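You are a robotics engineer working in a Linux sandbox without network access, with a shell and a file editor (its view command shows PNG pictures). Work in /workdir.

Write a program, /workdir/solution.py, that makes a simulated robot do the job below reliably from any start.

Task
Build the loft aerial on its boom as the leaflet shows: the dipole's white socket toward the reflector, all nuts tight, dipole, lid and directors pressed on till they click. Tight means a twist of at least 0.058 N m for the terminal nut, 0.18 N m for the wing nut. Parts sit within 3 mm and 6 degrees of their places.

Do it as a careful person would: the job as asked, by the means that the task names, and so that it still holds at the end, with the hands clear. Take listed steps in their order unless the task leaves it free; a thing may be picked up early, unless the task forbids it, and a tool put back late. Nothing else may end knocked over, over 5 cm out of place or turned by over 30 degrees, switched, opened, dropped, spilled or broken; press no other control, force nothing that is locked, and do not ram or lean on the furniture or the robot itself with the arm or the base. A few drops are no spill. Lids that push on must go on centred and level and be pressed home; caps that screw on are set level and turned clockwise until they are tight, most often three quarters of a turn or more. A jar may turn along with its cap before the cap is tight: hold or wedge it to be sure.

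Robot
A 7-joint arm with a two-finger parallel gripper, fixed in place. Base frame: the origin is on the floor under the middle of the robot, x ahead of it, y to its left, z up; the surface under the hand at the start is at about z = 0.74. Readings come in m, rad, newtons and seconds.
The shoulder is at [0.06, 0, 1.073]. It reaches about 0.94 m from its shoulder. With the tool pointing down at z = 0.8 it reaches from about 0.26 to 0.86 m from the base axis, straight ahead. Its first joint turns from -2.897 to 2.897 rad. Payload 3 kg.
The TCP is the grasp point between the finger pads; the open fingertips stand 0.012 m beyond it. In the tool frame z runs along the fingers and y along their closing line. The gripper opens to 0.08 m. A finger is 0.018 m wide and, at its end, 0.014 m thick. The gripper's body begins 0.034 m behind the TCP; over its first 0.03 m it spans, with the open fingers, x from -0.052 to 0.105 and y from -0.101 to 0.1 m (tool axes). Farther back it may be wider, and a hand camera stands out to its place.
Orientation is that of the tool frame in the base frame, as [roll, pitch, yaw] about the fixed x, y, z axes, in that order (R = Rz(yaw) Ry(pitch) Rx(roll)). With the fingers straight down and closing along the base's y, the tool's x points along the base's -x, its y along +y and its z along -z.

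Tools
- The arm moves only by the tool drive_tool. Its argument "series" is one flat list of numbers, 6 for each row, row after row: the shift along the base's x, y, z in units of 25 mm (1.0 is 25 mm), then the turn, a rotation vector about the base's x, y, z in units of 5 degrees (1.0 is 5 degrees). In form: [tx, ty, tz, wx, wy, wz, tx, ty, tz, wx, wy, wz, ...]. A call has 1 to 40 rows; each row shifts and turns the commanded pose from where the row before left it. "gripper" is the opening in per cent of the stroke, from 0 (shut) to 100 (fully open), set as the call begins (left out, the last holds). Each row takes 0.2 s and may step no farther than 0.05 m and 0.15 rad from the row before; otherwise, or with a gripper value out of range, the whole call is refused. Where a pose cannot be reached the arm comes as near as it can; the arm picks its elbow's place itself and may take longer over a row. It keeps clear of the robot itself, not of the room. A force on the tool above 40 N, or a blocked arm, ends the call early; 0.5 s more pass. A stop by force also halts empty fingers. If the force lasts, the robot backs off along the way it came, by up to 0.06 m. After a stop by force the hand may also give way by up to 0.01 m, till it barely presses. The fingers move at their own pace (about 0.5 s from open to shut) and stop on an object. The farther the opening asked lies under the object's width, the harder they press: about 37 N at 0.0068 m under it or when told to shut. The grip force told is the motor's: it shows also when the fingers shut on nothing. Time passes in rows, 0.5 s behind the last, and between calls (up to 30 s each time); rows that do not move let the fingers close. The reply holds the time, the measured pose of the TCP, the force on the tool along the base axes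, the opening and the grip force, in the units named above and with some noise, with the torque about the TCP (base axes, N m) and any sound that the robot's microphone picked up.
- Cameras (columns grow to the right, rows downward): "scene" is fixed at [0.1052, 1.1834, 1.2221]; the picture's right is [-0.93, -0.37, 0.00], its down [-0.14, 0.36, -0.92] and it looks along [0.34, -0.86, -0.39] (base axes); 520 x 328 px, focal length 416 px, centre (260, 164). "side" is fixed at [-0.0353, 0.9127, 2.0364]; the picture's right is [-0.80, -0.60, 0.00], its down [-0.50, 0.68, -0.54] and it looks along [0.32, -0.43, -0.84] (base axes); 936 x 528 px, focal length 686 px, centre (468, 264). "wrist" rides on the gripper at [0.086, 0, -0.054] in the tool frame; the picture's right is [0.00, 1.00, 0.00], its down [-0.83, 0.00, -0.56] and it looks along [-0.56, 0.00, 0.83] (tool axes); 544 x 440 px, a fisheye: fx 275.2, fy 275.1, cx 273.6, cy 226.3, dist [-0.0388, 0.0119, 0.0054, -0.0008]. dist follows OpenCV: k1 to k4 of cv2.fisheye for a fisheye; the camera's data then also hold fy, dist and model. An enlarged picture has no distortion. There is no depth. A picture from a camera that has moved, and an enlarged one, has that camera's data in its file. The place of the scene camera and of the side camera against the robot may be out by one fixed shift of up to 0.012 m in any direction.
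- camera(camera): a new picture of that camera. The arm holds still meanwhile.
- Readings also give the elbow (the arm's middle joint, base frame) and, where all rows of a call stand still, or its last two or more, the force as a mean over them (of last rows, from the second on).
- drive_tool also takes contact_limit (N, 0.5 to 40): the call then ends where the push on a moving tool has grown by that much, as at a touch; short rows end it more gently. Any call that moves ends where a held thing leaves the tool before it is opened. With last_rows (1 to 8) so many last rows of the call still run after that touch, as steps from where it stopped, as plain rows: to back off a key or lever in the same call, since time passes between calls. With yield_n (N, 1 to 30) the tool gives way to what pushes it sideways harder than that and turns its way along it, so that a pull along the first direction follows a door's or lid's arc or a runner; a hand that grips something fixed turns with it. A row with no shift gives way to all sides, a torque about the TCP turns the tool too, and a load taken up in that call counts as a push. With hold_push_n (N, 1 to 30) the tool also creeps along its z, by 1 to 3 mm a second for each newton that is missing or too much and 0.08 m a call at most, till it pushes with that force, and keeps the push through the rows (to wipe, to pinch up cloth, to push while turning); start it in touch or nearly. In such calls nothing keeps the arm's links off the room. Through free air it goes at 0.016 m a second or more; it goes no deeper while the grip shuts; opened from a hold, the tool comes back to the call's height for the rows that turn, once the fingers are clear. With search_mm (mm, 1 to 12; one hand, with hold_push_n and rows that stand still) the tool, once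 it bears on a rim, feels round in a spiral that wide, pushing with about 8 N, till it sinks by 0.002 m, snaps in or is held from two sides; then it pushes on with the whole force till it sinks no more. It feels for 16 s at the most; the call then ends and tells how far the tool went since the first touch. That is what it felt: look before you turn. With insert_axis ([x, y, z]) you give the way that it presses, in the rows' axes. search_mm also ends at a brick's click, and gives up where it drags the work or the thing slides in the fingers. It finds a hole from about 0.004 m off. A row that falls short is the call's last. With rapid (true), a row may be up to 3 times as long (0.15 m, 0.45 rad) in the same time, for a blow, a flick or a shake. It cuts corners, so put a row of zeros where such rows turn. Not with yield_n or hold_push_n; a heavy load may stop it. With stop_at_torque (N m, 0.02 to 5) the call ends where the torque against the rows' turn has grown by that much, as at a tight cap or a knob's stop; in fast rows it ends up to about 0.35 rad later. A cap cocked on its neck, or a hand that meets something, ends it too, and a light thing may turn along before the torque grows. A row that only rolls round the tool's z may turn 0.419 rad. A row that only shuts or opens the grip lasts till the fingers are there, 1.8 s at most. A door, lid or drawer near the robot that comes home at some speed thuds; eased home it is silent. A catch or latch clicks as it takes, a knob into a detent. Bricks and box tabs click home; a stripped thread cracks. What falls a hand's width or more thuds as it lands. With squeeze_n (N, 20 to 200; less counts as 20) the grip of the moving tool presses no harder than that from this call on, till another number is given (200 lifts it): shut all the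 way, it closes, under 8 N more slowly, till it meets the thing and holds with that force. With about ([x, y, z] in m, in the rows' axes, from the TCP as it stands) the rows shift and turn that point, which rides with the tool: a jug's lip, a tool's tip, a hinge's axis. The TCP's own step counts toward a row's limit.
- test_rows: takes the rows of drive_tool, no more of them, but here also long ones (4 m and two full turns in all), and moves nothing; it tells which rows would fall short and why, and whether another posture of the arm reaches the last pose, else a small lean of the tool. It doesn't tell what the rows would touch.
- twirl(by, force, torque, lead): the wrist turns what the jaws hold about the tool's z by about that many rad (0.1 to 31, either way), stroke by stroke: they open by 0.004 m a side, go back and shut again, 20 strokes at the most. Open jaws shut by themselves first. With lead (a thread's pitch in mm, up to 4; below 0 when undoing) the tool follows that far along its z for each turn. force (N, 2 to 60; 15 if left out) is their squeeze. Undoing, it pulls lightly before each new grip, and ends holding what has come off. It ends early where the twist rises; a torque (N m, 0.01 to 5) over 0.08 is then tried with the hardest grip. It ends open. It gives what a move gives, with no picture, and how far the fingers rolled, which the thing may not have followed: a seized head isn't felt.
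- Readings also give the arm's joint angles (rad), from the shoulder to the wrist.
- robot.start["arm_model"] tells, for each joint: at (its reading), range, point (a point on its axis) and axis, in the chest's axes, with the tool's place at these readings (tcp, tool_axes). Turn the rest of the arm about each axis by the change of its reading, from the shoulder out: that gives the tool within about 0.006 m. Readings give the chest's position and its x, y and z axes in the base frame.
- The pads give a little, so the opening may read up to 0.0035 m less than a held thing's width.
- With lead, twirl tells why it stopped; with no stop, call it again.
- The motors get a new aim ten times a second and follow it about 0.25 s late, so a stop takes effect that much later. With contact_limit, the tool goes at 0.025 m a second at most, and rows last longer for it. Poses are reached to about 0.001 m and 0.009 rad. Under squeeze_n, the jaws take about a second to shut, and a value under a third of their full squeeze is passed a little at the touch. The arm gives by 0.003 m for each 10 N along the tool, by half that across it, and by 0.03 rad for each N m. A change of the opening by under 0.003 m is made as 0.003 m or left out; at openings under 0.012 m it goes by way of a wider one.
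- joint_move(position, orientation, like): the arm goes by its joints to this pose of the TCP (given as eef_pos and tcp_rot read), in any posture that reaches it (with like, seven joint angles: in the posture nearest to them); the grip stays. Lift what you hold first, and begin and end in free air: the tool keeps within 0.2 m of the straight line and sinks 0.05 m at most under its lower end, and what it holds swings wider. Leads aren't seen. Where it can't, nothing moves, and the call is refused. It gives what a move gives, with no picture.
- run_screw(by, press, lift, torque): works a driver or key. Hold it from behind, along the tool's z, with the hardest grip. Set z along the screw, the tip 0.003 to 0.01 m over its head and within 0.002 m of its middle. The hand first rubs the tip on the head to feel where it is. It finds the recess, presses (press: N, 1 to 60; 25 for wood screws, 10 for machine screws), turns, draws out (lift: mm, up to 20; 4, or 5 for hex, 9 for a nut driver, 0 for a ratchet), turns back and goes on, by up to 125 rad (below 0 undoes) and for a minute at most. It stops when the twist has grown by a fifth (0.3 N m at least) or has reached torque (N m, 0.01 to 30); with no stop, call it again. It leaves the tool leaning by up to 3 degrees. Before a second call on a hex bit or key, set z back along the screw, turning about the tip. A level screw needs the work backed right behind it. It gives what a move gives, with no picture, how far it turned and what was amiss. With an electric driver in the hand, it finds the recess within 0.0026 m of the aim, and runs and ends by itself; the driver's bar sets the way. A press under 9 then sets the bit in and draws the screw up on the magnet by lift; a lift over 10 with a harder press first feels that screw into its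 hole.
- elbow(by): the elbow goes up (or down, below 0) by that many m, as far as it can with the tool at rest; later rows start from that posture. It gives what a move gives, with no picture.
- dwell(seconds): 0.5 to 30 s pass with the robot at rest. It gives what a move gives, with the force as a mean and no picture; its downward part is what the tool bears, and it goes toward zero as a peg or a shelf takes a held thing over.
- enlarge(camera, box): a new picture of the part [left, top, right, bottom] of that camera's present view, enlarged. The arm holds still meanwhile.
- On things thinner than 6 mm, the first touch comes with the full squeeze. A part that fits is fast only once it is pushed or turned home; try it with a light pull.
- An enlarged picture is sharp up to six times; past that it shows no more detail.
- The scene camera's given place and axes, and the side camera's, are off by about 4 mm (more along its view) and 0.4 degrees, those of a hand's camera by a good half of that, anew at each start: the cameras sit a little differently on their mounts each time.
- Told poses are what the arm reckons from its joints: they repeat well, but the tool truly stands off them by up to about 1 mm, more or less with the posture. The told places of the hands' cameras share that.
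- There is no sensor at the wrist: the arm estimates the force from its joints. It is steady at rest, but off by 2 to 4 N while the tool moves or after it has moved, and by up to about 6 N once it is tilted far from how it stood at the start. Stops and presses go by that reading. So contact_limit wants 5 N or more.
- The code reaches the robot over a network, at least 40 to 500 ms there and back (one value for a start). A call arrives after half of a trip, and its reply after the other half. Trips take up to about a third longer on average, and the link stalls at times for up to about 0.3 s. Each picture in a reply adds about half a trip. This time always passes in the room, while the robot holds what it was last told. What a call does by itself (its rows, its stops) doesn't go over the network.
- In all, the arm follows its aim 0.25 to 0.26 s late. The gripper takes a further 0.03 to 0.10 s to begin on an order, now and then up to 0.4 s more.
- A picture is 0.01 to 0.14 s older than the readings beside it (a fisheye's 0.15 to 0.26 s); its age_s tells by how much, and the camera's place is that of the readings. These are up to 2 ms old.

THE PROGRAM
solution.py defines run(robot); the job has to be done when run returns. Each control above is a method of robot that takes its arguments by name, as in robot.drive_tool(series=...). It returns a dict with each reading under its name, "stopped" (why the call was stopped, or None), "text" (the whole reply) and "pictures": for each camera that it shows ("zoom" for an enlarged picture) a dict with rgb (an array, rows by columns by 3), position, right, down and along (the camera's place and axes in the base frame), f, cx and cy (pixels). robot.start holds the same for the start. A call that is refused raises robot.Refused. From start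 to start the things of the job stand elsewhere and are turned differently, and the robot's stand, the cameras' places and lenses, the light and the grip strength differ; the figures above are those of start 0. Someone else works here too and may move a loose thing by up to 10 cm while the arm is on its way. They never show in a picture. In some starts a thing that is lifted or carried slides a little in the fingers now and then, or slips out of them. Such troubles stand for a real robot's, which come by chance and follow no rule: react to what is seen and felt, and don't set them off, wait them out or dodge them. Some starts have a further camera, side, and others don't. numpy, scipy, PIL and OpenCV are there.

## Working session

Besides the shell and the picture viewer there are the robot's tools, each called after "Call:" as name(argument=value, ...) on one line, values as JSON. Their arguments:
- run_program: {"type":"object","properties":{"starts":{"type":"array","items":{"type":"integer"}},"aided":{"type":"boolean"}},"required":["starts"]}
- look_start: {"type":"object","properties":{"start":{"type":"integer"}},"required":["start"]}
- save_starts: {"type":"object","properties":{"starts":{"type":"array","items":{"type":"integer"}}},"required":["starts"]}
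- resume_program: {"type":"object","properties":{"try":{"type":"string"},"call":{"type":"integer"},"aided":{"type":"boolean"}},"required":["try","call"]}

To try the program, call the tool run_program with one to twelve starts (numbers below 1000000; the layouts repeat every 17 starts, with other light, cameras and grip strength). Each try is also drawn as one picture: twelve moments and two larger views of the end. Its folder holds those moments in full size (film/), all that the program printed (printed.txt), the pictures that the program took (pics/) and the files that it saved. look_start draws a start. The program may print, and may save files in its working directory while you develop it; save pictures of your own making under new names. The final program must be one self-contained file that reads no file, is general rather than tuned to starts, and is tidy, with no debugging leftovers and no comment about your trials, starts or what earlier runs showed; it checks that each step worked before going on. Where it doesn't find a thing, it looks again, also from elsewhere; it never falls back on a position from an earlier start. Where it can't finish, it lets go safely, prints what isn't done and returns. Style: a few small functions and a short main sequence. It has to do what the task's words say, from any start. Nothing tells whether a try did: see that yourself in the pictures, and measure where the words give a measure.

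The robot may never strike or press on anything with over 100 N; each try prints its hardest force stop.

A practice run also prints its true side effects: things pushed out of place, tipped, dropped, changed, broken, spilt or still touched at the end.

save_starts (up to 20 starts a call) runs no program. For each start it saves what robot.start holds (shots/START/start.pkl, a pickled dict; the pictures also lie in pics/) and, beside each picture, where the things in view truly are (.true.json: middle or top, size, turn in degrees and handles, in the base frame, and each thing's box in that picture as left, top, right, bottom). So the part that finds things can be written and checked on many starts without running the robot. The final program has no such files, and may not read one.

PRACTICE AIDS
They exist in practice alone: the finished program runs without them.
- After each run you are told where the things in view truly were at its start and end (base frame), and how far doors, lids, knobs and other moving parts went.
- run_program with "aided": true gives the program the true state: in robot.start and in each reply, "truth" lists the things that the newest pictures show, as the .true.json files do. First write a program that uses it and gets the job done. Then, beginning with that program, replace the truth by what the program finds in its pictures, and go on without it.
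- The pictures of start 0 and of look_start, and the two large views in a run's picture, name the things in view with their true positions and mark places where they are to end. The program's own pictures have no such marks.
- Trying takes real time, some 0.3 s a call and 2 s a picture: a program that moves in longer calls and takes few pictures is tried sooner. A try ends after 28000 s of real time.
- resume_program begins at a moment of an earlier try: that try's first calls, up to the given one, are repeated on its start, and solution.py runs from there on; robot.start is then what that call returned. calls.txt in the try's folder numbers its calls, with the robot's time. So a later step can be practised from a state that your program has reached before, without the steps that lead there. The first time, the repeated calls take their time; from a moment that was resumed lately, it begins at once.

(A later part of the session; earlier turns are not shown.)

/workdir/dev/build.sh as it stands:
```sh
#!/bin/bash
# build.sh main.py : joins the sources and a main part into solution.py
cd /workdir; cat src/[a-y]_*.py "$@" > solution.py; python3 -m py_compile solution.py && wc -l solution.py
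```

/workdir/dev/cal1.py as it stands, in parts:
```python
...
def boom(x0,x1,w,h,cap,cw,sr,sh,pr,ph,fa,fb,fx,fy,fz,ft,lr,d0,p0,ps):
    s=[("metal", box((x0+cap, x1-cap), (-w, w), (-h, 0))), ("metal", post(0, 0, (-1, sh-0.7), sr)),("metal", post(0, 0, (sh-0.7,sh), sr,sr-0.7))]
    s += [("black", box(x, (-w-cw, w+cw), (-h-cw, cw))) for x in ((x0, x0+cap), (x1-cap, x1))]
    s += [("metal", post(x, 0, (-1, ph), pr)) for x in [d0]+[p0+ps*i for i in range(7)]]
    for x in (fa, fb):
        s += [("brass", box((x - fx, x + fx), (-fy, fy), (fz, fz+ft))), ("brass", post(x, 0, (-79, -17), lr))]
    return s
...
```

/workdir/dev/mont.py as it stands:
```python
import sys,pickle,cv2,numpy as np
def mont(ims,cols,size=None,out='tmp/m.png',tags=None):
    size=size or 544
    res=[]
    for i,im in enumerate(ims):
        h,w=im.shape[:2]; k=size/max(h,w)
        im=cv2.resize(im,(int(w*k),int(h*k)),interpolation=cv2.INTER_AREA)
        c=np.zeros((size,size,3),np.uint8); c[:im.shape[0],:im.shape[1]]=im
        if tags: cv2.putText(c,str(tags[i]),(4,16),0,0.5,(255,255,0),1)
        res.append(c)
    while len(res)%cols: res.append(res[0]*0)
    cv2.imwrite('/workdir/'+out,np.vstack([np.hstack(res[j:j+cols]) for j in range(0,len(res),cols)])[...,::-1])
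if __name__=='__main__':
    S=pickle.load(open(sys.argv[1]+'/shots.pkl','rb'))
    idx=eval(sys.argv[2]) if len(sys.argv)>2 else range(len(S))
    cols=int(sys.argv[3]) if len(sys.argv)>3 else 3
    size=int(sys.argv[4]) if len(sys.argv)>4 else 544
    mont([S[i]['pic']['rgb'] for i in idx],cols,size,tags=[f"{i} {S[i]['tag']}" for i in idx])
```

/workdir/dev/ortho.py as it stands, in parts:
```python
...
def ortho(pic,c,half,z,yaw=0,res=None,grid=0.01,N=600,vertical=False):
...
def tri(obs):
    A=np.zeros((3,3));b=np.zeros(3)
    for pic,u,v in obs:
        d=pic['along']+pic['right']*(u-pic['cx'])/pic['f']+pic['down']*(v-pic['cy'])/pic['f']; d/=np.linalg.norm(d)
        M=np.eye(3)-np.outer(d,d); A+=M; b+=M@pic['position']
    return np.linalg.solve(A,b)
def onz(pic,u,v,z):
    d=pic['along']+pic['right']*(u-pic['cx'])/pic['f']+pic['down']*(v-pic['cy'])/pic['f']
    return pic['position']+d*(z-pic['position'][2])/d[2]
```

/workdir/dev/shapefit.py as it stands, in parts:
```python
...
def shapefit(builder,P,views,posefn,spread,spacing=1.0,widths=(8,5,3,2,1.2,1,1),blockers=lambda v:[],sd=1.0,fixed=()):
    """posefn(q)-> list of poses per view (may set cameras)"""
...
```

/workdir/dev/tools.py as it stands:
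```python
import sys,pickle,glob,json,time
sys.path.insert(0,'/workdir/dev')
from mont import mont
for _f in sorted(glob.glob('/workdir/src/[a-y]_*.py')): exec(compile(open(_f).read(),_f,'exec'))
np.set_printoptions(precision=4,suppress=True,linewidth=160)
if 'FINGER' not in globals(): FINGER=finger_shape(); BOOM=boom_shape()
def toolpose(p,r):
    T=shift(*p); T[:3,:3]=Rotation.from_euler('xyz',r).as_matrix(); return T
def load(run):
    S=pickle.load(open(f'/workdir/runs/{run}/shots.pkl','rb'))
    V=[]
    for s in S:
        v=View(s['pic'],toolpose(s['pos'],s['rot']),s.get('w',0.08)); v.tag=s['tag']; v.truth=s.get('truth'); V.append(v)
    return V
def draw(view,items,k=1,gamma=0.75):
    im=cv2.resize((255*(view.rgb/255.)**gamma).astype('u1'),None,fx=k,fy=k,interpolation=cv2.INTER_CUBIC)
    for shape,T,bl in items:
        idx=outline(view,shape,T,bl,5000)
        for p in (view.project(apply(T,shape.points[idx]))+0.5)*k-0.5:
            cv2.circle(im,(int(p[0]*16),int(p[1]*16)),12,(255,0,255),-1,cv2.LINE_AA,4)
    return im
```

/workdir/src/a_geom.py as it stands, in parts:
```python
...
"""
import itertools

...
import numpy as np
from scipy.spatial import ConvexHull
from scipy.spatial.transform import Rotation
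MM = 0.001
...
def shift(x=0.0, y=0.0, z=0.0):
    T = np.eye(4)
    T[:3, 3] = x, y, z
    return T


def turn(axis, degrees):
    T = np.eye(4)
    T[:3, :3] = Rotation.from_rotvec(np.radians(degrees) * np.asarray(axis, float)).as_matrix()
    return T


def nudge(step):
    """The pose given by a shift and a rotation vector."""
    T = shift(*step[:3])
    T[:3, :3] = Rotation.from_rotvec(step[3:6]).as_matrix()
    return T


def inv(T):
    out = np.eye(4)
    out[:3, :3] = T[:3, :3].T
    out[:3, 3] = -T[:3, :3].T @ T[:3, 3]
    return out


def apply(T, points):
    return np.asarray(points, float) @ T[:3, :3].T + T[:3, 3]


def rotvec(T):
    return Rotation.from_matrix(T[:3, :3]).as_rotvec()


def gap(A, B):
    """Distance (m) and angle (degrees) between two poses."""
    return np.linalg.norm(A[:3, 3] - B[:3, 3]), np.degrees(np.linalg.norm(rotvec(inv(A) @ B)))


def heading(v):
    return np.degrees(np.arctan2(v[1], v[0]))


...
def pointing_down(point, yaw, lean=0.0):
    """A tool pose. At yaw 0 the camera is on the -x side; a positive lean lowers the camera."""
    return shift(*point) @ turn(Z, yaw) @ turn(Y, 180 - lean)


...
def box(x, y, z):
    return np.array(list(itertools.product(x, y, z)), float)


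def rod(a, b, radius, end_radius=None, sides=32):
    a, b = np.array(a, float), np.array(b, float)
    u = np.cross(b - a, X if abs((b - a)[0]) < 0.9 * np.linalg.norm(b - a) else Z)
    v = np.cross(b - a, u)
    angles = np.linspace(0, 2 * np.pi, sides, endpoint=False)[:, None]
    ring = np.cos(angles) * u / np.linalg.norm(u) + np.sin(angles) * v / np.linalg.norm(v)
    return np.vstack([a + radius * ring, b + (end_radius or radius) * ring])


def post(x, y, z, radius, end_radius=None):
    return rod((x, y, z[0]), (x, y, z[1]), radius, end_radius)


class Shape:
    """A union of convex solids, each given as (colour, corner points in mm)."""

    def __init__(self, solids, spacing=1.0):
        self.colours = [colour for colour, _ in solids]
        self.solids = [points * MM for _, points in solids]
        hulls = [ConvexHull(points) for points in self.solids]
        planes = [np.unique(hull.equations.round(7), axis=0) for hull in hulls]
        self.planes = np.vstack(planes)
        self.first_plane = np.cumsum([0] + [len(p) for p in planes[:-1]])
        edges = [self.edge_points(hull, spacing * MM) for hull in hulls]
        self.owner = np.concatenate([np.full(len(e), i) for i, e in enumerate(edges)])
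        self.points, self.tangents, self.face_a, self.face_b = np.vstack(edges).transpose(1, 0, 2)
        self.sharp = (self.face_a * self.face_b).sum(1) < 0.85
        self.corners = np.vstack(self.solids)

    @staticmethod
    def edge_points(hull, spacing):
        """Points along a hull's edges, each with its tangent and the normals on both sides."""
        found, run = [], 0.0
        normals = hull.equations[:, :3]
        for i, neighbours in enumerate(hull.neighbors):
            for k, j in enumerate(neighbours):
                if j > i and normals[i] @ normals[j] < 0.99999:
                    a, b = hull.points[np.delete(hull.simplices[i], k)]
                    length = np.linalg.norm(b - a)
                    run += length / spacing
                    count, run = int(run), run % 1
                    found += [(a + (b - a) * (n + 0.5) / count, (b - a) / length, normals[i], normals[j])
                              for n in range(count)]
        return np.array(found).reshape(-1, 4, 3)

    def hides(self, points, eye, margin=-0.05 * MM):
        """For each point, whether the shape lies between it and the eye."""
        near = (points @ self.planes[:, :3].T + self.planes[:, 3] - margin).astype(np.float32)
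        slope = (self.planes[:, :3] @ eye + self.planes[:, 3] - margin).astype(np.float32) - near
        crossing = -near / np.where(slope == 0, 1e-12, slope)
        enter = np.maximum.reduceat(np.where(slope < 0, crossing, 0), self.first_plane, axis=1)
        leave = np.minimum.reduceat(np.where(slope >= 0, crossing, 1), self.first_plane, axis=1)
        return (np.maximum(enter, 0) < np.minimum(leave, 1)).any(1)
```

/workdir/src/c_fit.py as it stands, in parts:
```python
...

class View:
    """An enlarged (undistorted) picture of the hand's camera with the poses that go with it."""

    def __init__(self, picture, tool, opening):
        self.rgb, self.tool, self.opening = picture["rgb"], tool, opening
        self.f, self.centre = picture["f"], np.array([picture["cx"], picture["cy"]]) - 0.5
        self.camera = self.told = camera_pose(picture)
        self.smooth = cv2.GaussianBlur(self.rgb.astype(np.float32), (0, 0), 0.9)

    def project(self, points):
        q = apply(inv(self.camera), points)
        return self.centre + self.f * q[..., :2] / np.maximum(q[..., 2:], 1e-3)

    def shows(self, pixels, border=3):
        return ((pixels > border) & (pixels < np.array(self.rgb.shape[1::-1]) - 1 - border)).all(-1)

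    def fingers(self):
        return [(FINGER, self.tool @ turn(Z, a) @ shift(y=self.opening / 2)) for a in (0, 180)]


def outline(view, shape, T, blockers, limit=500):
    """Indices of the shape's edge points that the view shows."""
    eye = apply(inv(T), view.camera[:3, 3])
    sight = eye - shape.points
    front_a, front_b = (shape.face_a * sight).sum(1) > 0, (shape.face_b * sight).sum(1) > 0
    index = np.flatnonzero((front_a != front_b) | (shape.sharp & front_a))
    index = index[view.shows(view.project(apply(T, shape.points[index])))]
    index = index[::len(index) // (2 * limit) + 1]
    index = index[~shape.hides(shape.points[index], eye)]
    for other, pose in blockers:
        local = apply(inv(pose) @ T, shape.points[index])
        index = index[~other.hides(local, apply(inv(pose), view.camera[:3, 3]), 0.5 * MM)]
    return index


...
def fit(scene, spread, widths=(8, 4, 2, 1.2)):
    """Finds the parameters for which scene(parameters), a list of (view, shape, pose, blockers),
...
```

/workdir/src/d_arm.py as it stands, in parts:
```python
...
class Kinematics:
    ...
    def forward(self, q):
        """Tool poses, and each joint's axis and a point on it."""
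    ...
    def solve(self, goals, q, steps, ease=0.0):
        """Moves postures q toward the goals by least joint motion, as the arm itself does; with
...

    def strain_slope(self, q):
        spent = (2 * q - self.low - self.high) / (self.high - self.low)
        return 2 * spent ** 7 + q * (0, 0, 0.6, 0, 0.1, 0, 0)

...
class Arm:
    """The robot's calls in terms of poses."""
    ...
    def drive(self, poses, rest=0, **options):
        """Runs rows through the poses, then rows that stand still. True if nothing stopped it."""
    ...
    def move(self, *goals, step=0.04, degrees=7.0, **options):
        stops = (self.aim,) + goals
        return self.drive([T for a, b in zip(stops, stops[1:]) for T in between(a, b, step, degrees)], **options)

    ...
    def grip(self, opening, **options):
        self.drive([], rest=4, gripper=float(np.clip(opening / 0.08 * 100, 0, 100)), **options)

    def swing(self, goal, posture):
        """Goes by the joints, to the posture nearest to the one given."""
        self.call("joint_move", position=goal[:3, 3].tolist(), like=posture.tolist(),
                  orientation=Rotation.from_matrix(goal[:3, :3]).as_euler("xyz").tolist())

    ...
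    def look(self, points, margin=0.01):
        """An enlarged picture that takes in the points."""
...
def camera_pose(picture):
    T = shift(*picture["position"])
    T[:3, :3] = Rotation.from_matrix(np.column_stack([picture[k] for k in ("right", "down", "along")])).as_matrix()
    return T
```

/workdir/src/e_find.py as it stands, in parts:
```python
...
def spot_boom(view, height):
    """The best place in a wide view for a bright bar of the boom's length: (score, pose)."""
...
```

View /workdir/tmp/m.png

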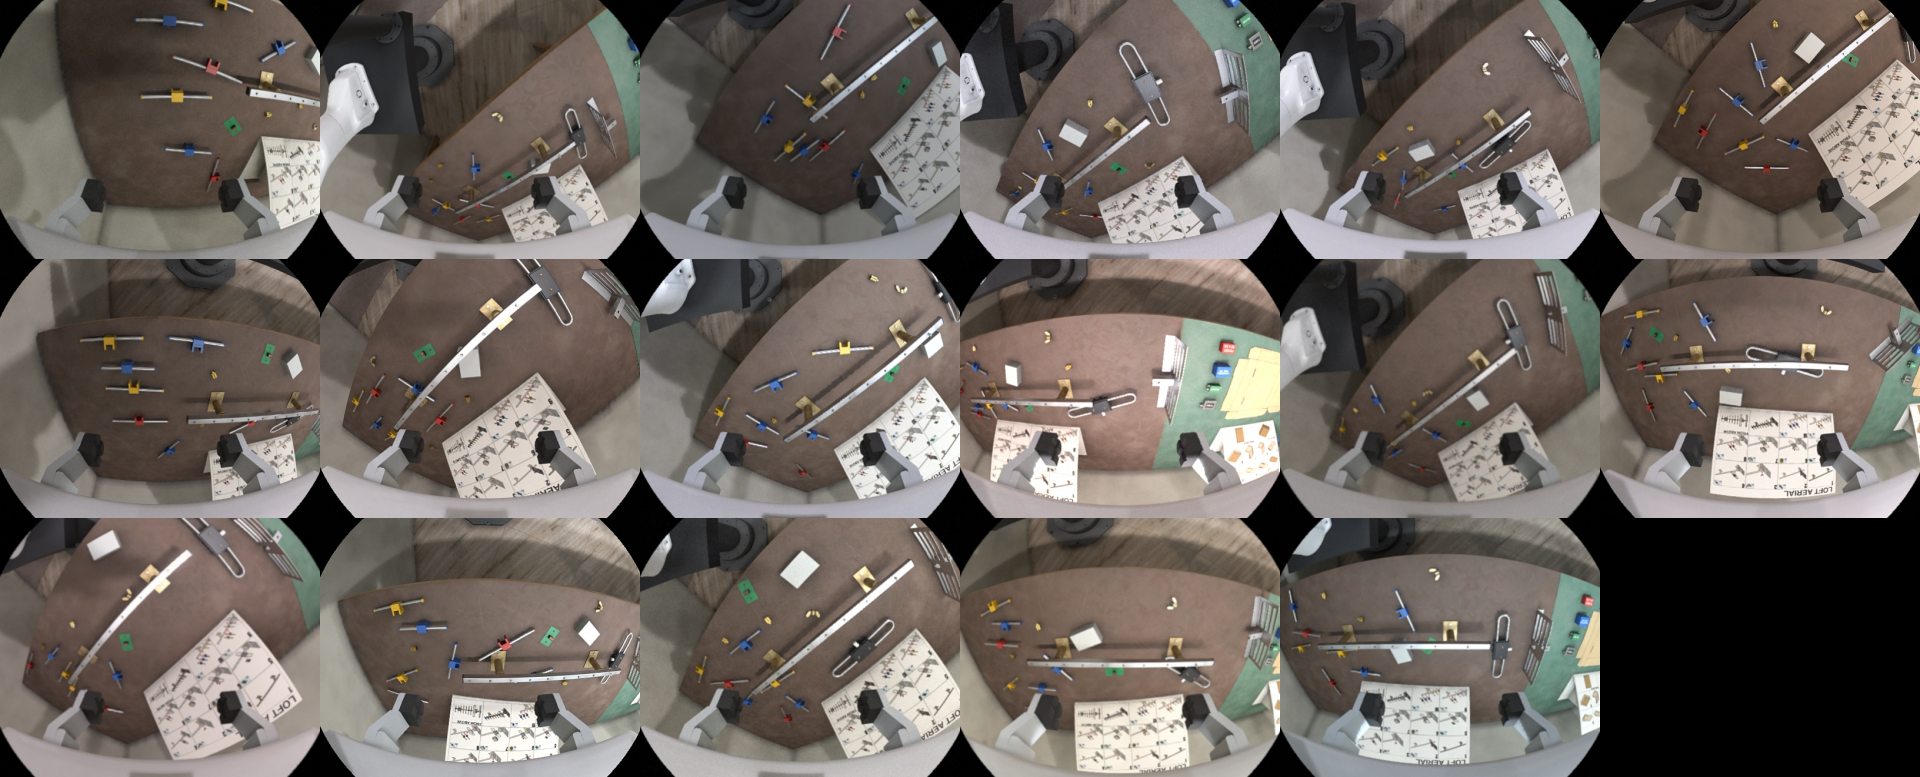

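```bash
cd /workdir && python3 - <<'E'
s=open('src/a_geom.py').read()
i=s.index('class Shape:')
s=s[:i]+'''class Shape:
    """A union of convex solids, each given as (colour, corner points in mm)."""

    def __init__(self, solids, spacing=1.0):
        self.colours = np.array([colour for colour, _ in solids])
        self.solids = [points * MM for _, points in solids]
        self.corners = np.vstack(self.solids)
        self.low, self.high = self.corners.min(0), self.corners.max(0)
        hulls = [ConvexHull(points) for points in self.solids]
        planes = [np.unique(hull.equations.round(7), axis=0) for hull in hulls]
        self.planes = np.vstack(planes)
        self.first_plane = np.cumsum([0] + [len(p) for p in planes[:-1]])
        edges = [edge_points(hull, spacing * MM) for hull in hulls]
        self.points, self.tangents, self.face_a, self.face_b = np.vstack(edges).transpose(1, 0, 2)
        self.edge_colours = np.repeat(self.colours, [len(e) for e in edges])
        self.sharp = (self.face_a * self.face_b).sum(1) < 0.85
        surface = np.vstack([self.corners, self.points] + [face_points(hull, 2 * spacing * MM) for hull in hulls])
        self.cloud = surface[np.unique((surface / (3 * spacing * MM)).round(), axis=0, return_index=True)[1]]

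    def clearance(self, points, most):
        """How far the nearest of the points stays outside, up to a most."""
        points = points[((points > self.low - most) & (points < self.high + most)).all(1)]
        heights = points @ self.planes[:, :3].T + self.planes[:, 3]
        return np.maximum.reduceat(heights, self.first_plane, axis=1).min(initial=most)

    def hides(self, points, eye, margin=-0.05 * MM):
        """For each point, whether the shape lies between it and the eye."""
        near = (points @ self.planes[:, :3].T + self.planes[:, 3] - margin).astype(np.float32)
        slope = (self.planes[:, :3] @ eye + self.planes[:, 3] - margin).astype(np.float32) - near
        crossing = -near / np.where(slope == 0, 1e-12, slope)
        enter = np.maximum.reduceat(np.where(slope < 0, crossing, 0), self.first_plane, axis=1)
        leave = np.minimum.reduceat(np.where(slope >= 0, crossing, 1), self.first_plane, axis=1)
        return (np.maximum(enter, 0) < np.minimum(leave, 1)).any(1)


def edge_points(hull, spacing):
    """Points along a hull's edges, each with its tangent and the normals on both sides."""
    found, run = [], 0.0
    normals = hull.equations[:, :3]
    for i, neighbours in enumerate(hull.neighbors):
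        for k, j in enumerate(neighbours):
            if j > i and normals[i] @ normals[j] < 0.99999:
                a, b = hull.points[np.delete(hull.simplices[i], k)]
                length = np.linalg.norm(b - a)
                run += length / spacing
                count, run = int(run), run % 1
                found += [(a + (b - a) * (n + 0.5) / count, (b - a) / length, normals[i], normals[j])
                          for n in range(count)]
    return np.array(found).reshape(-1, 4, 3)


def face_points(hull, spacing):
    triangles = hull.points[hull.simplices]
    areas = np.linalg.norm(np.cross(triangles[:, 1] - triangles[:, 0], triangles[:, 2] - triangles[:, 0]), axis=1)
    triangles = np.repeat(triangles, (areas / spacing ** 2).astype(int), axis=0)
    return np.einsum("ni,nij->nj", np.random.default_rng(0).dirichlet(np.ones(3), len(triangles)), triangles)
'''
s=s.replace('''def post(x, y, z, radius, end_radius=None):
    return rod((x, y, z[0]), (x, y, z[1]), radius, end_radius)
''','''def post(x, y, z, radius):
    return rod((x, y, z[0]), (x, y, z[1]), radius)


def plate(outline, y):
    """A flat solid with this outline in x and z."""
    return np.array([(x, side, z) for x, z in outline for side in y], float)
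''').replace('def rod(a, b, radius, end_radius=None, sides=32):','def rod(a, b, radius, sides=32):').replace('b + (end_radius or radius) * ring','b + radius * ring')
open('src/a_geom.py','w').write(s)
E
cat > src/b_models.py <<'E'


# ---------------------------------------------------------------- the aerial, the leaflet and the hand (mm)

SIDES = (-1, 1)
BOOM_HEIGHT = 80 * MM
DIPOLE_X, TERMINAL_Y = 80, 19
DIRECTOR_X = (140, 190, 240, 290, 340, 390, 440)


def boom_shape():
    """Origin at the foot of the stud, x toward the directors."""
    solids = [("light", box((-58.5, 454.5), (-7.3, 7.3), (-14.8, 0))), ("light", post(0, 0, (-1, 10.5), 3))]
    solids += [("black", box(x, (-7.5, 7.5), (-15, 0.1))) for x in ((-61, -58.5), (454.5, 457))]
    solids += [("light", post(x, 0, (-1, 4.3), 2.5)) for x in (DIPOLE_X,) + DIRECTOR_X]
    for x in (39.5, 364.5):
        solids += [("foot", box((x - 19.6, x + 19.6), (-34.6, 34.6), (-80, -75.6))),
                   ("foot", post(x, 0, (-76, -15), 11))]
    return Shape(solids, 1.5)


def reflector_shape():
    """Origin under the bracket's hole, where it rests on the boom."""
    solids = [("light", box((-43, 17), (-9.7, 9.7), (0, 2))), ("hole", post(0, 0, (1.9, 2.05), 3.9))]
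    solids += [("mirror", box((-44.8, -42.8), (-120, 120), (z, z + 9.8))) for z in (20.2, 40.2)]
    solids += [("mirror", box((-44.8, -42.8), (-22, 22), (0, 50)))]
    for s in SIDES:
        solids += [("mirror", box((-43, 17), (7.8 * s, 9.7 * s), (-12, 1))),
                   ("light", box((-43, -17.3), (12 * s, 120 * s), (-40, -38.4)))]
        solids += [("mirror", box((-44.8, -42.8), (12 * s, 120 * s), (z, z + 9.8))) for z in (-40, -19.9, 0.1)]
        solids += [("mirror", box((-44.8, -42.8), (a * s, b * s), (-40, 50))) for a, b in ((9, 22), (111, 120))]
    return Shape(solids, 1.5)


def wing_nut_shape():
    wing = np.array([(6.4, 1.1), (11.5, 3.3), (17.1, 12), (16, 17.7), (11.5, 17.9), (6.4, 9.7)])
    return Shape([("gold", post(0, 0, (0, 9.2), 6.9))]
                 + [("gold", plate(wing * (s, 1), (-1.5, 1.5))) for s in SIDES], 0.5)


def dipole_shape():
    """Origin where it rests on the boom; the socket points along -x."""
    solids = [("black", box((-23.8, 23.8), (-34.8, 34.8), (0, 12))),
              ("black", box((-21.7, 21.7), (-32.7, 32.7), (11, 15))), ("light", rod((-23, 0, 7), (-38, 0, 7), 5))]
    arc = [(16 * np.cos(a), 102 + 16 * np.sin(a)) for a in np.linspace(0, np.pi, 5)]
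    for s in SIDES:
        solids += [("black", box((-20, 20), (7.8 * s, 11 * s), (-12, 1))),
                   ("gold", post(0, TERMINAL_Y * s, (14, 24), 2)),
                   ("tube", rod((16 * s, -102, 8), (16 * s, 102, 8), 4, sides=8))]
        solids += [("tube", rod((a[0], s * a[1], 8), (b[0], s * b[1], 8), 4, sides=8)) for a, b in zip(arc, arc[1:])]
    return Shape(solids, 1.0)


def board_shape():
    solids = [("green", box((-16, 16), (-28, 28), (0, 1.6))), ("coil", box((-7, 7), (-5, 5), (1, 13.6)))]
    return Shape(solids + [("hole", post(0, TERMINAL_Y * s, (1.5, 1.65), 2.85)) for s in SIDES], 0.7)


def terminal_nut_shape():
    return Shape([("gold", post(0, 0, (0, 5), 4.9)), ("gold", post(0, 0, (4, 18), 6.7))], 0.5)


def lid_shape():
    return Shape([("light", box((-23.8, 23.8), (-34.8, 34.8), (0, 30)))], 1.0)


def director_shape(colour, length):
    """Origin where it rests on the boom; the rod lies along y."""
    solids = [(colour, box((-9.9, 9.9), (-11.9, 11.9), (0, 16.7)))]
    solids += [(colour, box((-9.9, 9.9), (7.9 * s, 11.9 * s), (-12, 0))) for s in SIDES]
    solids += [("tube", rod((0, 11 * s, 10.8), (0, s * length / 2, 10.8), 4, sides=8)) for s in SIDES]
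    return Shape(solids, 0.8)


def finger_solids(y):
    """What the camera sees of the finger whose pad's face is at y."""
    return [("pad", box((-9.2, 9.2), (y, y + 9), (-5.4, 9.8))),
            ("finger", box((-9.2, 9.2), (y + 9, y + 14.2), (-5.4, 9.8))),
            ("shank", np.vstack([box((-9.2, 9.2), (y + 8, y + 14.2), (-5.4,)),
                                 box((-10, 10), (y + 19, y + 32), (-25,))]))]


@functools.lru_cache(maxsize=None)
def hand_shape(opening):
    """The room that the hand takes up, in the tool's frame."""
    y = opening / 2
    solids = [box((-21, 21), (-103, 103), (-50, -34)), box((-32, 32), (-105, 105), (-115, -50)),
              plate(((94, -47), (115, -76), (95, -90), (73, -61)), (-16, 16)), box((30, 90), (-8, 8), (-105, -68)),
              box((-53, -30), (-30, 30), (-90, -43)), box((-52, 52), (-90, 90), (-165, -115))]
    for s in SIDES:
        solids += [box((-9, 9), (s * y, s * (y + 14)), (-5, 12)),
                   np.vstack([box((-9, 9), (s * (y + 8), s * (y + 14)), (-5,)),
                              box((-10, 10), (s * (y + 8), s * (y + 28)), (-22, -34))])]
    return Shape([("hand", solid) for solid in solids], 5.0)


BOOM = boom_shape()
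FINGER = Shape(finger_solids(0), 0.7)
E
sed -i 's/^import itertools$/import functools\nimport itertools/' src/a_geom.py
python3 - <<'E'
import time;t=time.time()
exec(open('/workdir/dev/tools.py').read())
for f in (boom_shape,reflector_shape,wing_nut_shape,dipole_shape,board_shape,terminal_nut_shape,lid_shape,lambda:director_shape('red',170),lambda:hand_shape(30)):
    t=time.time(); s=f(); print(len(s.points),len(s.cloud),len(s.planes),round(time.time()-t,2))
E
python3 - <<'E'
import json
for i in range(17):
    for cam in ('scene',):
        t=json.load(open(f'/workdir/shots/{i}/pics/000_{cam}.true.json'))['things']
        print(i,[ (x['name'],x['centre'],x['size'],x['yaw'],x['tilt']) for x in t if 'leaf' in x['name'] or 'LOFT' in x['name']], sorted(set(x['name'] for x in t)) if i==0 else '')
E
```

```text
6338 2785 404 0.05
5978 1392 142 0.04
1187 670 50 0.01
7175 3454 226 0.05
835 1020 80 0.01
1506 488 68 0.01
588 1558 6 0.01
2261 1438 38 0.01
1218 650 66 0.01
0 [] ['folded dipole', 'junction lid', 'long director', 'matching board', 'medium director', 'reflector screen', 'short director', 'terminal nut', 'wing nut']
1 [] 
2 [] 
3 [] 
4 [] 
5 [] 
6 [] 
7 [('aerial leaflet', [0.711, 0.422, 0.873], [0.42, 0.193, 0.265], -45.0, 0)] 
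8 [] 
9 [] 
10 [] 
11 [] 
12 [('aerial leaflet', [0.575, 0.614, 0.873], [0.42, 0.193, 0.265], -40.0, 0)] 
13 [] 
14 [] 
15 [] 
16 [] 
```

```bash
cd /workdir && cat dev/t_boom.py; cat dev/ortho.py | head -30; python3 -c "
import sys; sys.path.insert(0,'dev')
from mont import *
ims=[]
for r in ('103','113','115'):
    S=pickle.load(open(f'runs/008_start{r}/shots.pkl','rb'))
    ims+=[s['pic']['rgb'] for s in S[:2]]
print(ims[0].shape)
mont(ims,3,544)
"
```

```text
exec(open('/workdir/dev/tools.py').read())
ims=[]
for s in (103,113,115):
    V=load(f'008_start{s}'); t=time.time()
    R=[spot_boom(v,0.82) for v in V]
    print(s,[(round(float(a),2),T[:2,3].round(3),heading(T[:3,0]).round()) for a,T in R],time.time()-t)
    T=max(R,key=lambda r:r[0])[1]
    if np.cross(T[:3,3],T[:3,0])[2]>0: T=T@turn(Z,180)
    B=T@shift(-0.198)
    print('robot in boom frame',inv(B)[:3,3])
    xs=np.arange(-0.55,1.0,0.002); ys=np.arange(0.7,-0.45,-0.002)
    a=[top_view(v,v.rgb,B@shift(z=-0.08),xs,ys) for v in V[:2]]
    im=np.where((xs>0.25)[None,:,None]&(a[0].sum(2,keepdims=True)>0),a[0],a[1]).copy()
    for x in np.arange(-0.5,1,0.1): cv2.line(im,(int((x+0.55)/0.002),0),(int((x+0.55)/0.002),8 if abs(x)>1e-3 else 600),(0,255,255))
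    for y in np.arange(-0.4,0.7,0.1): cv2.line(im,(0,int((0.7-y)/0.002)),(8 if abs(y)>1e-3 else 800,int((0.7-y)/0.002)),(0,255,255))
    ims.append(im)
cv2.imwrite('tmp/m.png',np.hstack(ims)[...,::-1])
import sys,pickle,cv2,numpy as np
sys.path.insert(0,'/workdir/dev')
from mont import mont
def ortho(pic,c,half,z,yaw=0,res=None,grid=0.01,N=600,vertical=False):
    res=2*half/N
    u=(np.arange(N)-N/2+0.5)*res
    U,V=np.meshgrid(u,-u)
    a=np.radians(yaw); ex=np.array([np.cos(a),np.sin(a),0]); ey=np.array([-np.sin(a),np.cos(a),0])
    if vertical: ey=np.array([0,0,1.])
    P=np.array([c[0],c[1],z])+U[...,None]*ex+V[...,None]*ey-pic['position']
    d=P@pic['along']
    x=pic['cx']+pic['f']*(P@pic['right'])/d-0.5; y=pic['cy']+pic['f']*(P@pic['down'])/d-0.5
    im=cv2.remap(pic['rgb'],x.astype('f4'),y.astype('f4'),cv2.INTER_CUBIC)
    im=(255*(im/255.)**0.7).astype('u1')
    o=im.copy()
    for k in range(-int(half/grid),int(half/grid)+1):
        p=int(round(N/2+k*grid/res)); col=(0,255,255) if k else (255,0,255)
        cv2.line(o,(p,0),(p,N),col,1); cv2.line(o,(0,p),(N,p),col,1)
    return cv2.addWeighted(im,0.7,o,0.3,0)
def tri(obs):
    A=np.zeros((3,3));b=np.zeros(3)
    for pic,u,v in obs:
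        d=pic['along']+pic['right']*(u-pic['cx'])/pic['f']+pic['down']*(v-pic['cy'])/pic['f']; d/=np.linalg.norm(d)
        M=np.eye(3)-np.outer(d,d); A+=M; b+=M@pic['position']
    return np.linalg.solve(A,b)
def onz(pic,u,v,z):
    d=pic['along']+pic['right']*(u-pic['cx'])/pic['f']+pic['down']*(v-pic['cy'])/pic['f']
    return pic['position']+d*(z-pic['position'][2])/d[2]
(544, 544, 3)
```

View /workdir/tmp/m.png

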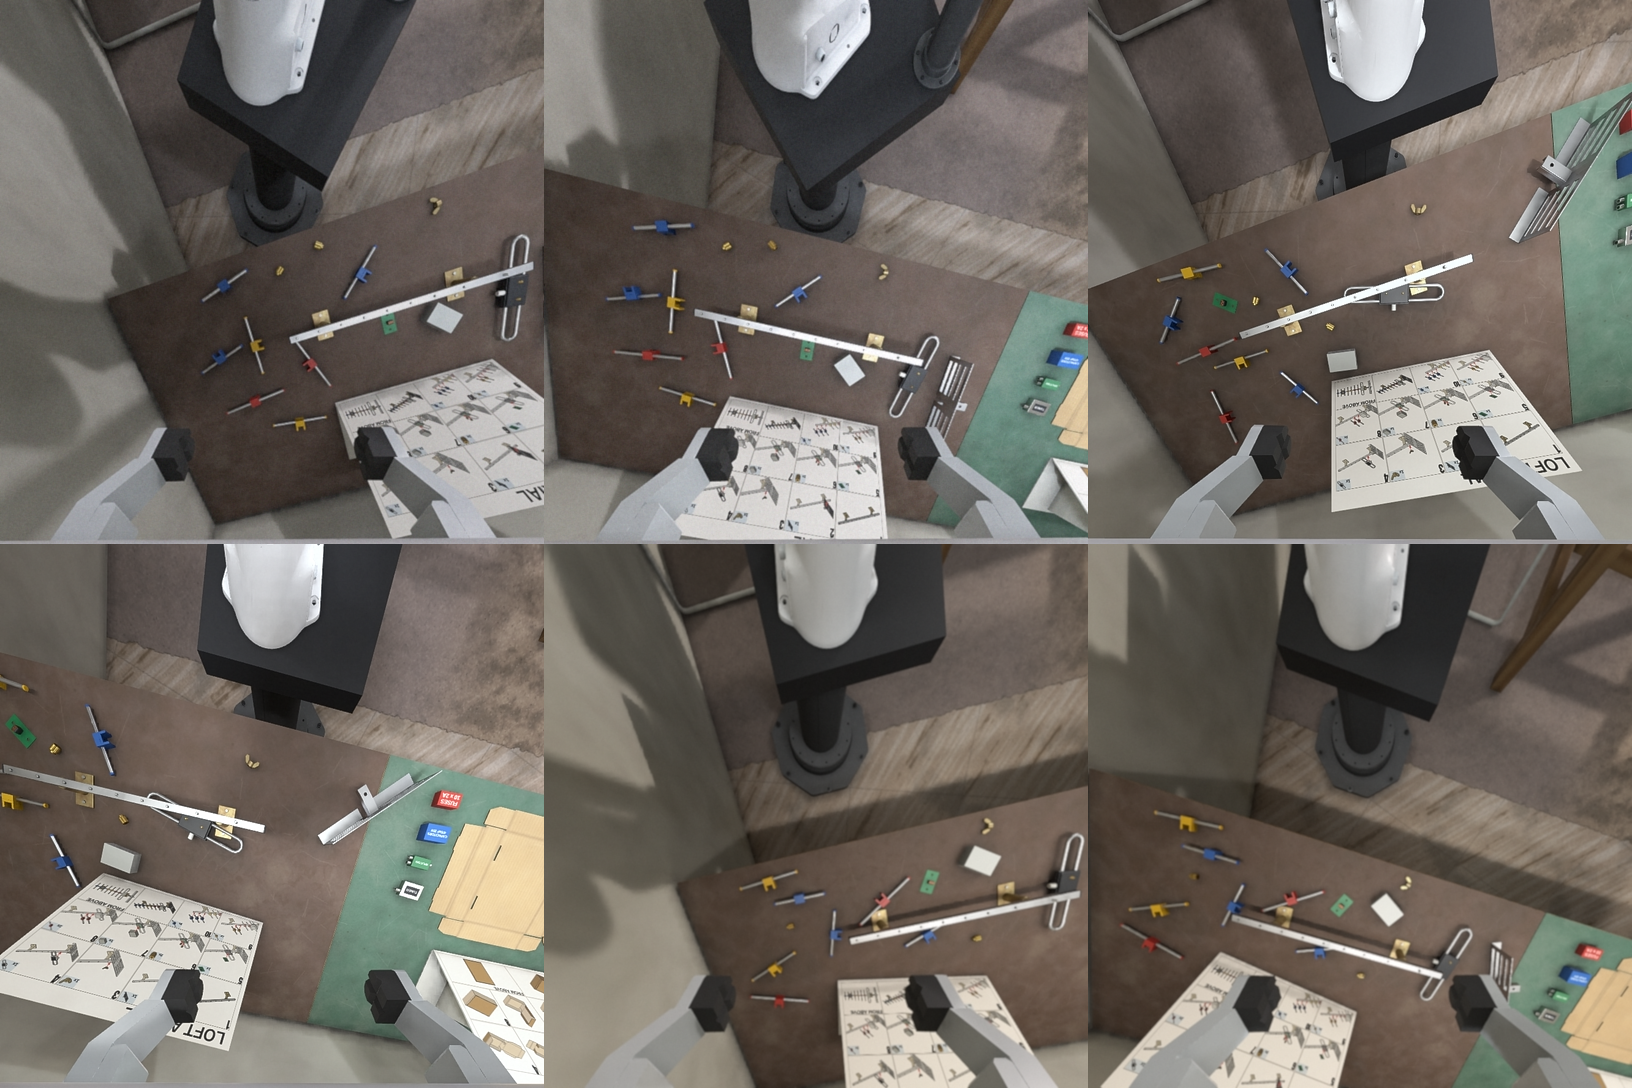

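```bash
cd /workdir && cat > dev/leaf.py <<'E'
exec(open('/workdir/dev/shapefit.py').read())
exec(open('/workdir/dev/ortho.py').read().split('def tri')[1].join(['def tri','']))
V=load('008_start113'); S=pickle.load(open('runs/008_start113/shots.pkl','rb'))
a,b=S[0]['pic'],S[1]['pic']
# corners in view 0 and view 1
for n,p,q in (('bottom far',(1332-1088,380),(103,873-544)),('bottom near',(1490-1088,351),(263,922-544)),('top near',(1581-1088,470),(229,1050-544))):
    print(n,tri([(a,*p),(b,*q)]))
print(onz(a,1332-1088,380,0.74),onz(a,1490-1088,351,0.74),onz(a,1581-1088,470,1.005),onz(a,1331-1088,511,1.005))
E
python3 dev/leaf.py; python3 - <<'E'
import json,glob
for i in range(17):
    d={}
    for f in glob.glob(f'/workdir/shots/{i}/pics/*.true.json'):
        for x in json.load(open(f))['things']: d[(x['name'],tuple(x['centre']))]=x
    print(i,len(d),[(x['name'],x['centre'],x['yaw']) for x in d.values() if 'leaf' in x['name']], [k[0] for k in d if k[0].split()[-1] not in ('dipole','lid','director','board','screen','nut','leaflet')])
E
```

```text
bottom far [ 0.6474 -0.2961  0.7498]
bottom near [0.6945 0.1158 0.7479]
top near [0.8474 0.1006 0.9987]
[ 0.6498 -0.2985  0.74  ] [0.7016 0.1201 0.74  ] [0.842  0.0959 1.005 ] [ 0.7962 -0.3153  1.005 ]
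0 14 [] []
1 14 [] []
2 14 [] []
3 14 [] []
4 14 [] []
5 14 [] []
6 14 [] []
7 15 [('aerial leaflet', [0.711, 0.422, 0.873], -45.0)] []
8 14 [] []
9 14 [] []
10 14 [] []
11 14 [] []
12 15 [('aerial leaflet', [0.575, 0.614, 0.873], -40.0)] []
13 14 [] []
14 14 [] []
15 14 [] []
16 14 [] []
```

```bash
cd /workdir && python3 - <<'E'
s=open('src/b_models.py').read()
s=s.replace('''def finger_solids(y):''','''def leaflet_shape():
    """Origin in the middle of its lower edge; it leans back along x."""
    return Shape([("light", plate(((0, 0), (1, 4), (141, 265), (143, 264), (3, 0)), (-210, 210))),
                  ("prop", plate(((10, 0), (135, 240), (193, 0)), (-170, 170)))], 3.0)


def finger_solids(y):''').replace("BOOM = boom_shape()","BOOM, LEAFLET = boom_shape(), leaflet_shape()")
open('src/b_models.py','w').write(s)
s=open('src/c_fit.py').read()
s=s.replace('''    index = np.flatnonzero((front_a != front_b) | (shape.sharp & front_a))
''','''    index = np.flatnonzero(((front_a != front_b) | (shape.sharp & front_a)) & ~np.isin(shape.edge_colours, VAGUE))
''').replace('''class View:''','''VAGUE = ("tube", "coil", "prop", "shank")


class View:''')
open('src/c_fit.py','w').write(s)
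E
cat > src/e_bench.py <<'E'


# ---------------------------------------------------------------- keeping clear of things

WALL_X, WALL_Y = 0.845, 0.50
TRAVEL_HEIGHTS = (0.04, 0.08, 0.13, 0.18, 0.24, 0.31, 0.38, 0.46)


class Bench:
    """What is known to stand where, in the base frame."""

    def __init__(self, boom):
        self.boom, self.leaflet, self.parts = boom, None, []

    @property
    def table(self):
        """The boom's frame, let down onto the table."""
        return self.boom @ shift(z=-BOOM_HEIGHT)

    def things(self, without=None):
        known = [(BOOM, self.boom), (LEAFLET, self.leaflet)]
        known += [(part.shape, part.pose) for part in self.parts if part is not without]
        return [(shape, pose) for shape, pose in known if pose is not None]


class Room:
    """Tells how much room the hand, its load and the forearm have."""

    def __init__(self, bench, without=None):
        self.table = bench.table
        self.cloud = np.vstack([apply(pose, shape.cloud) for shape, pose in bench.things(without)])
        self.tree = cKDTree(self.cloud)

    def over_table(self, shape, T):
        return apply(inv(self.table) @ T, shape.corners)[:, 2].min()

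    def around(self, shape, T, most=0.02):
        to_walls = ((WALL_X, WALL_Y) - apply(inv(self.table) @ T, shape.corners)[:, :2]).min()
        return min(to_walls, shape.clearance(apply(inv(T), self.cloud), most))

    def forearm_clear(self, kinematics, postures):
        joints = kinematics.forward(postures)[2]
        spots = np.stack([joints[:, 6], joints[:, 5], 0.7 * joints[:, 5] + 0.3 * joints[:, 3], joints[:, 3]], 1)
        x, y, z = apply(inv(self.table), spots).transpose(2, 0, 1)
        return (np.minimum.reduce([WALL_X - x, WALL_Y - y, z, self.tree.query(spots)[0]]) > 0.08).all(1)

    def passable(self, bodies, poses, margin):
        """Whether the bodies, each a shape with its pose in the tool, keep a margin at all the tool's poses."""
        return all(self.over_table(shape, T @ held) > min(margin, 0.005) and self.around(shape, T @ held) >= margin
                   for T in poses for shape, held in bodies)


def raised(T, z):
    return shift(z=max(0.0, z - T[2, 3])) @ T


def travel(arm, room, goal, posture, load=()):
    """Takes the hand to a pose in free air, by the lowest way that is clear."""
    kinematics, bodies = arm.kinematics, [(hand_shape(round(arm.opening / MM))  , np.eye(4)), *load]
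    for height in TRAVEL_HEIGHTS:
        first, last = raised(arm.aim, room.table[2, 3] + height), raised(goal, room.table[2, 3] + height)
        ends, reached = kinematics.solve(np.array([first, last]), [arm.joints, posture], 12)
        postures = np.linspace(*ends, 2 + int(np.abs((ends[1] - ends[0]) * (3, 3, 2, 2, 1, 1, 1)).max() / 0.1))
        middle = list(kinematics.forward(postures)[0])
        if room.passable(bodies, middle, 0.012) and room.forearm_clear(kinematics, postures).all():
            break
    way = [arm.aim] + middle + [goal]
    arm.move(*thinned(way)[1:-1])
    if np.abs(arm.joints - ends[1]).max() > 0.2 and not arm.reading["stopped"]:
        arm.swing(middle[-1], ends[1])
    return arm.move(goal)


def thinned(poses):
    """Leaves out the poses that lie close to the one before."""
    kept = poses[:2]
    for T, following in zip(poses[2:-2], poses[3:-1]):
        distance, angle = gap(kept[-1], following)
        if distance > 0.045 or angle > 8:
            kept.append(T)
    return kept + poses[-2:]


def viewpoint(arm, room, target, distance, side=(0, 0, 1), sight_lines=()):
    """A reachable, clear pose from which the camera sees the target, as nearly from that side as
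    may be. Returns it with its posture, or None."""
    lens = arm.mount @ shift(z=distance)
    poses = np.array([T @ shift(*-lens[:3, 3]) for yaw in range(0, 360, 20) for lean in (-55, -45, -34, -20, -5, 10)
                      for T in [pointing_down(target, yaw, lean)]])
    postures, reached = arm.kinematics.postures(poses)
    eyes = (poses @ arm.mount)[:, :3, 3]
    off_side = np.arccos(np.clip((eyes - target) @ side / distance / np.linalg.norm(side), -1, 1))
    cost = 3 * off_side + 0.3 * np.abs(postures - arm.joints).sum(1) + arm.kinematics.strain(postures)
    reached &= room.forearm_clear(arm.kinematics, postures)
    for i in np.flatnonzero(reached)[np.argsort(cost[reached])]:
        hidden = any(shape.hides(apply(inv(T), [target]), apply(inv(T), eyes[i]), 0.012)[0] for shape, T in sight_lines)
        if not hidden and room.passable([(hand_shape(80), np.eye(4))], [poses[i]], 0.02):
            return poses[i], postures[i]
    return None
E
git init -q 2>/dev/null; mv src/e_find.py src/f_find.py
python3 - <<'E'
s=open('/workdir/src/a_geom.py').read()
s=s.replace('from scipy.spatial import ConvexHull','from scipy.spatial import ConvexHull, cKDTree')
open('/workdir/src/a_geom.py','w').write(s)
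s=open('/workdir/src/e_bench.py').read()
s=s.replace('/ MM))  ,','/ MM)),')
open('/workdir/src/e_bench.py','w').write(s)
s=open('/workdir/src/d_arm.py').read()
s=s.replace('''    def strain_slope(self, q):
''','''    def strain(self, q):
        """Grows toward the joints' limits, a stretched elbow and a straight wrist."""
        near_limit = np.maximum(0, 1 - np.minimum(q - self.low, self.high - q) / 0.4).sum(1)
        return 3 * near_limit + 3 * np.maximum(0, 1 - q[:, 3]) + 3 * np.maximum(0, 0.4 - q[:, 5])

    def strain_slope(self, q):
''')
open('/workdir/src/d_arm.py','w').write(s)
E
cat >> src/f_find.py <<'E'


def find_boom(arm):
    """Looks over the table from high up, first where the fixed camera is aimed. The stud's end of
    the boom is the one on the robot's left."""
    scene = camera_pose(arm.robot.start["pictures"]["scene"])
    aimed_at = scene[:3, 3] + scene[:3, 2] * (TABLE_Z - scene[2, 3]) / scene[2, 2]
    for offset in (15, 40, -5, 65, 25, 5):
        bearing = heading(aimed_at) + offset
        goal = pointing_down(apply(turn(Z, bearing), (0.6, 0, 1.22)), bearing, -15)
        arm.swing(goal, arm.kinematics.postures(goal[None])[0][0])
        view = arm.picture((70, 30, 474, 300))
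        score, middle = spot_boom(view, TABLE_Z + BOOM_HEIGHT)
        if score > 0.85:
            return middle @ turn(Z, 180 * (np.cross(middle[:3, 3], middle[:3, 0])[2] > 0)) @ shift(-0.198), view
    return None, None


def on_table(T, values):
    """The pose shifted along the base's axes and turned about the upright through it."""
    return shift(*(T[:3, 3] + values[:3])) @ turn(Z, np.degrees(values[3])) @ shift(*-T[:3, 3]) @ T


def calibrate(arm, bench):
    """Finds the boom's pose and the camera's true place on the hand, from pictures of the fingers
    and of the boom with the hand rolled four ways."""
    spot = apply(bench.boom, (0.2, -0.03, 0.23))
    goal = pointing_down(spot, heading(spot))
    posture, views = arm.kinematics.postures(goal[None])[0][0], []
    for roll in (1.5, 0.0, -1.6, -3.1):
        posture[6] = roll
        arm.swing(arm.kinematics.forward(posture[None])[0][0], posture)
        views += [arm.look(apply(bench.boom, [(x - 0.11, 0, 0), (x + 0.11, 0, 0)]), 0.02) for x in (0.045, 0.35)]
    fingers = arm.look(apply(arm.tool, [(0, 0.056 * s, 0) for s in SIDES]), 0.005)

    def scene(values):
        for view in views + [fingers]:
            view.camera = view.told @ nudge(values[4:])
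        boom = on_table(bench.boom, values)
        return ([(view, BOOM, boom, view.fingers()) for view in views]
                + 3 * [(fingers, FINGER, T, []) for _, T in fingers.fingers()])

    values, share = fit(scene, (0.01, 0.01, 0.003, 0.02) + (0.004,) * 3 + (0.005,) * 3, (10, 6, 3, 1.5, 1, 1))
    bench.boom, arm.correction = on_table(bench.boom, values), nudge(values[4:])
    return share
E
sed -i 's/^BOOM_HEIGHT = 80 \* MM/TABLE_Z, BOOM_HEIGHT = 0.74, 0.08/' src/b_models.py
cat > dev/log.py <<'E'

import pickle, time, traceback
LOG = open('log.txt', 'w')
VIEWS = []
def log(*a):
    print(*[np.round(x, 4).tolist() if isinstance(x, (np.ndarray, np.floating)) else (round(x, 4) if isinstance(x, float) else x) for x in a], file=LOG, flush=True)
_picture = Arm.picture
def picture(self, box):
    v = _picture(self, box); v.joints = self.joints; v.tag = ''; VIEWS.append(v); return v
Arm.picture = picture
_call = Arm.call
SKIP = ('time','eef_pos','tcp_rot','contact_force','wrist_torque','gripper_width','grip_force','joint angles','elbow','chest position','chest axes',"joints allow a turn about the tool's z of",'truth','mean force')
NCALL = [0]
def call(self, name, **k):
    r = _call(self, name, **k)
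    extra = [l for l in r['text'].split('\n') if l.split(':')[0] not in SKIP and l.strip()]
    kk = {a: (len(b) // 6 if a == 'series' else b) for a, b in k.items() if a not in ('position', 'orientation', 'like')}
    log('   >', r['time'], name, kk, 'p', r['eef_pos'], 'F', r['contact_force'], 'Tz', r['wrist_torque'][2], 'w', r['gripper_width'], r['grip_force'], r['stopped'] or '', extra or '')
    return r
Arm.call = call
def dump(**more):
    keep = [dict(rgb=cv2.imencode('.png', v.rgb)[1], f=v.f, centre=v.centre, told=v.told, camera=v.camera, tool=v.tool, opening=v.opening, tag=v.tag) for v in VIEWS]
    pickle.dump(dict(views=keep, **more), open('dump.pkl', 'wb'))
E
cat > dev/e5.py <<'E'

def run(robot):
    arm = Arm(robot)
    try:
        boom, view = find_boom(arm)
        values, share = fit(lambda p: [(view, BOOM, on_table(boom, p), view.fingers())], (0.01, 0.01, 0.002, 0.02), (4, 2, 1.2, 1))
        bench = Bench(on_table(boom, values)); log('first', values, share)
        n0 = len(VIEWS); b0 = bench.boom
        t = time.process_time()
        share = calibrate(arm, bench)
        log('cal', share, bench.boom[:3, 3], heading(bench.boom[:3, 0]), arm.correction[:3, 3] * 1000, rotvec(arm.correction) * 1000, time.process_time() - t)
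        bench.leaflet = bench.table @ shift(0.21, 0.15) @ turn(Z, 90)
        n1 = len(VIEWS)
        for x, s in ((-0.22, -0.35), (-0.22, 0.3), (0.18, 0.3), (0.18, -0.35), (0.58, -0.35), (0.58, 0.3)):
            target = apply(bench.table, (x, 0.0, 0)); room = Room(bench)
            vp = viewpoint(arm, room, target, 0.42, bench.boom[:3, :3] @ (0, s, 1))
            if vp is None: log('no viewpoint', x, s); continue
            travel(arm, room, *vp)
            arm.look(apply(bench.table, box((x - 0.2, x + 0.2), (-0.2, 0.27), (0,))), 0.0)
        # a touch on the boom
        q = pointing_down(apply(bench.boom, (0.215, 0, 0.03)), heading(bench.boom[:3, 0]) + 90)
        arm.grip(0.004)
        travel(arm, Room(bench), q, arm.kinematics.postures(q[None])[0][0])
        arm.move(shift(z=-0.015) @ q); arm.drive([], rest=3); f0 = arm.reading['contact_force'][2]
        for k in range(12):
            arm.move(shift(z=-0.0006) @ arm.aim, rest=2)
            log('touch', apply(inv(bench.boom), arm.tool[:3, 3])[2] * 1000, arm.reading['contact_force'][2] - f0)
            if arm.reading['contact_force'][2] - f0 > 8: break
        arm.move(q)
        dump(boom=bench.boom, correction=arm.correction, n0=n0, n1=n1, b0=b0, start={k: v for k, v in robot.start.items() if k != 'pictures'})
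    except Exception:
        log(traceback.format_exc()); dump()
E
cat > dev/tools.py <<'E'
import sys,pickle,glob,json,time
sys.path.insert(0,'/workdir/dev')
from mont import mont
for _f in sorted(glob.glob('/workdir/src/[a-y]_*.py')): exec(compile(open(_f).read(),_f,'exec'))
np.set_printoptions(precision=4,suppress=True,linewidth=160)
def toolpose(p,r):
    T=shift(*p); T[:3,:3]=Rotation.from_euler('xyz',r).as_matrix(); return T
def load(run):
    S=pickle.load(open(f'/workdir/runs/{run}/shots.pkl','rb'))
    V=[]
    for s in S:
        v=View(s['pic'],toolpose(s['pos'],s['rot']),s.get('w',0.08)); v.tag=s['tag']; v.truth=s.get('truth'); V.append(v)
    return V
def mkview(s):
    T=s['told']
    v=View(dict(rgb=cv2.imdecode(s['rgb'],1),f=s['f'],cx=s['centre'][0]+.5,cy=s['centre'][1]+.5,position=T[:3,3],right=T[:3,0],down=T[:3,1],along=T[:3,2]),s['tool'],s['opening'])
    v.camera=s['camera']; v.tag=s['tag']; return v
class Lazy:
    def __init__(s,raw): s.raw=raw; s.c={}
    def __len__(s): return len(s.raw)
    def __getitem__(s,i):
        if isinstance(i,slice): return [s[k] for k in range(*i.indices(len(s)))]
        if i not in s.c: s.c[i]=mkview(s.raw[i])
        return s.c[i]
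def undump(run):
    D=pickle.load(open(glob.glob(f'/workdir/runs/{run}*/dump.pkl')[0] if not run.startswith('/') else run+'/dump.pkl','rb'))
    D['views']=Lazy(D['views']); return D
def truth(n):
    d={}
    for f in glob.glob(f'/workdir/shots/{n%17}/pics/*.true.json'):
        for x in json.load(open(f))['things']: d[(x['name'],tuple(x['centre']))]=x
    return list(d.values())
def draw(view,items,k=1,gamma=0.75):
    im=cv2.resize((255*(view.rgb/255.)**gamma).astype('u1'),None,fx=k,fy=k,interpolation=cv2.INTER_CUBIC)
    for shape,T,bl in items:
        idx=outline(view,shape,T,bl,5000)
        for p in (view.project(apply(T,shape.points[idx]))+0.5)*k-0.5:
            cv2.circle(im,(int(p[0]*16),int(p[1]*16)),9,(255,0,255),-1,cv2.LINE_AA,4)
    return im
E
dev/build.sh dev/log.py dev/e5.py
```

```text
743 solution.py
```

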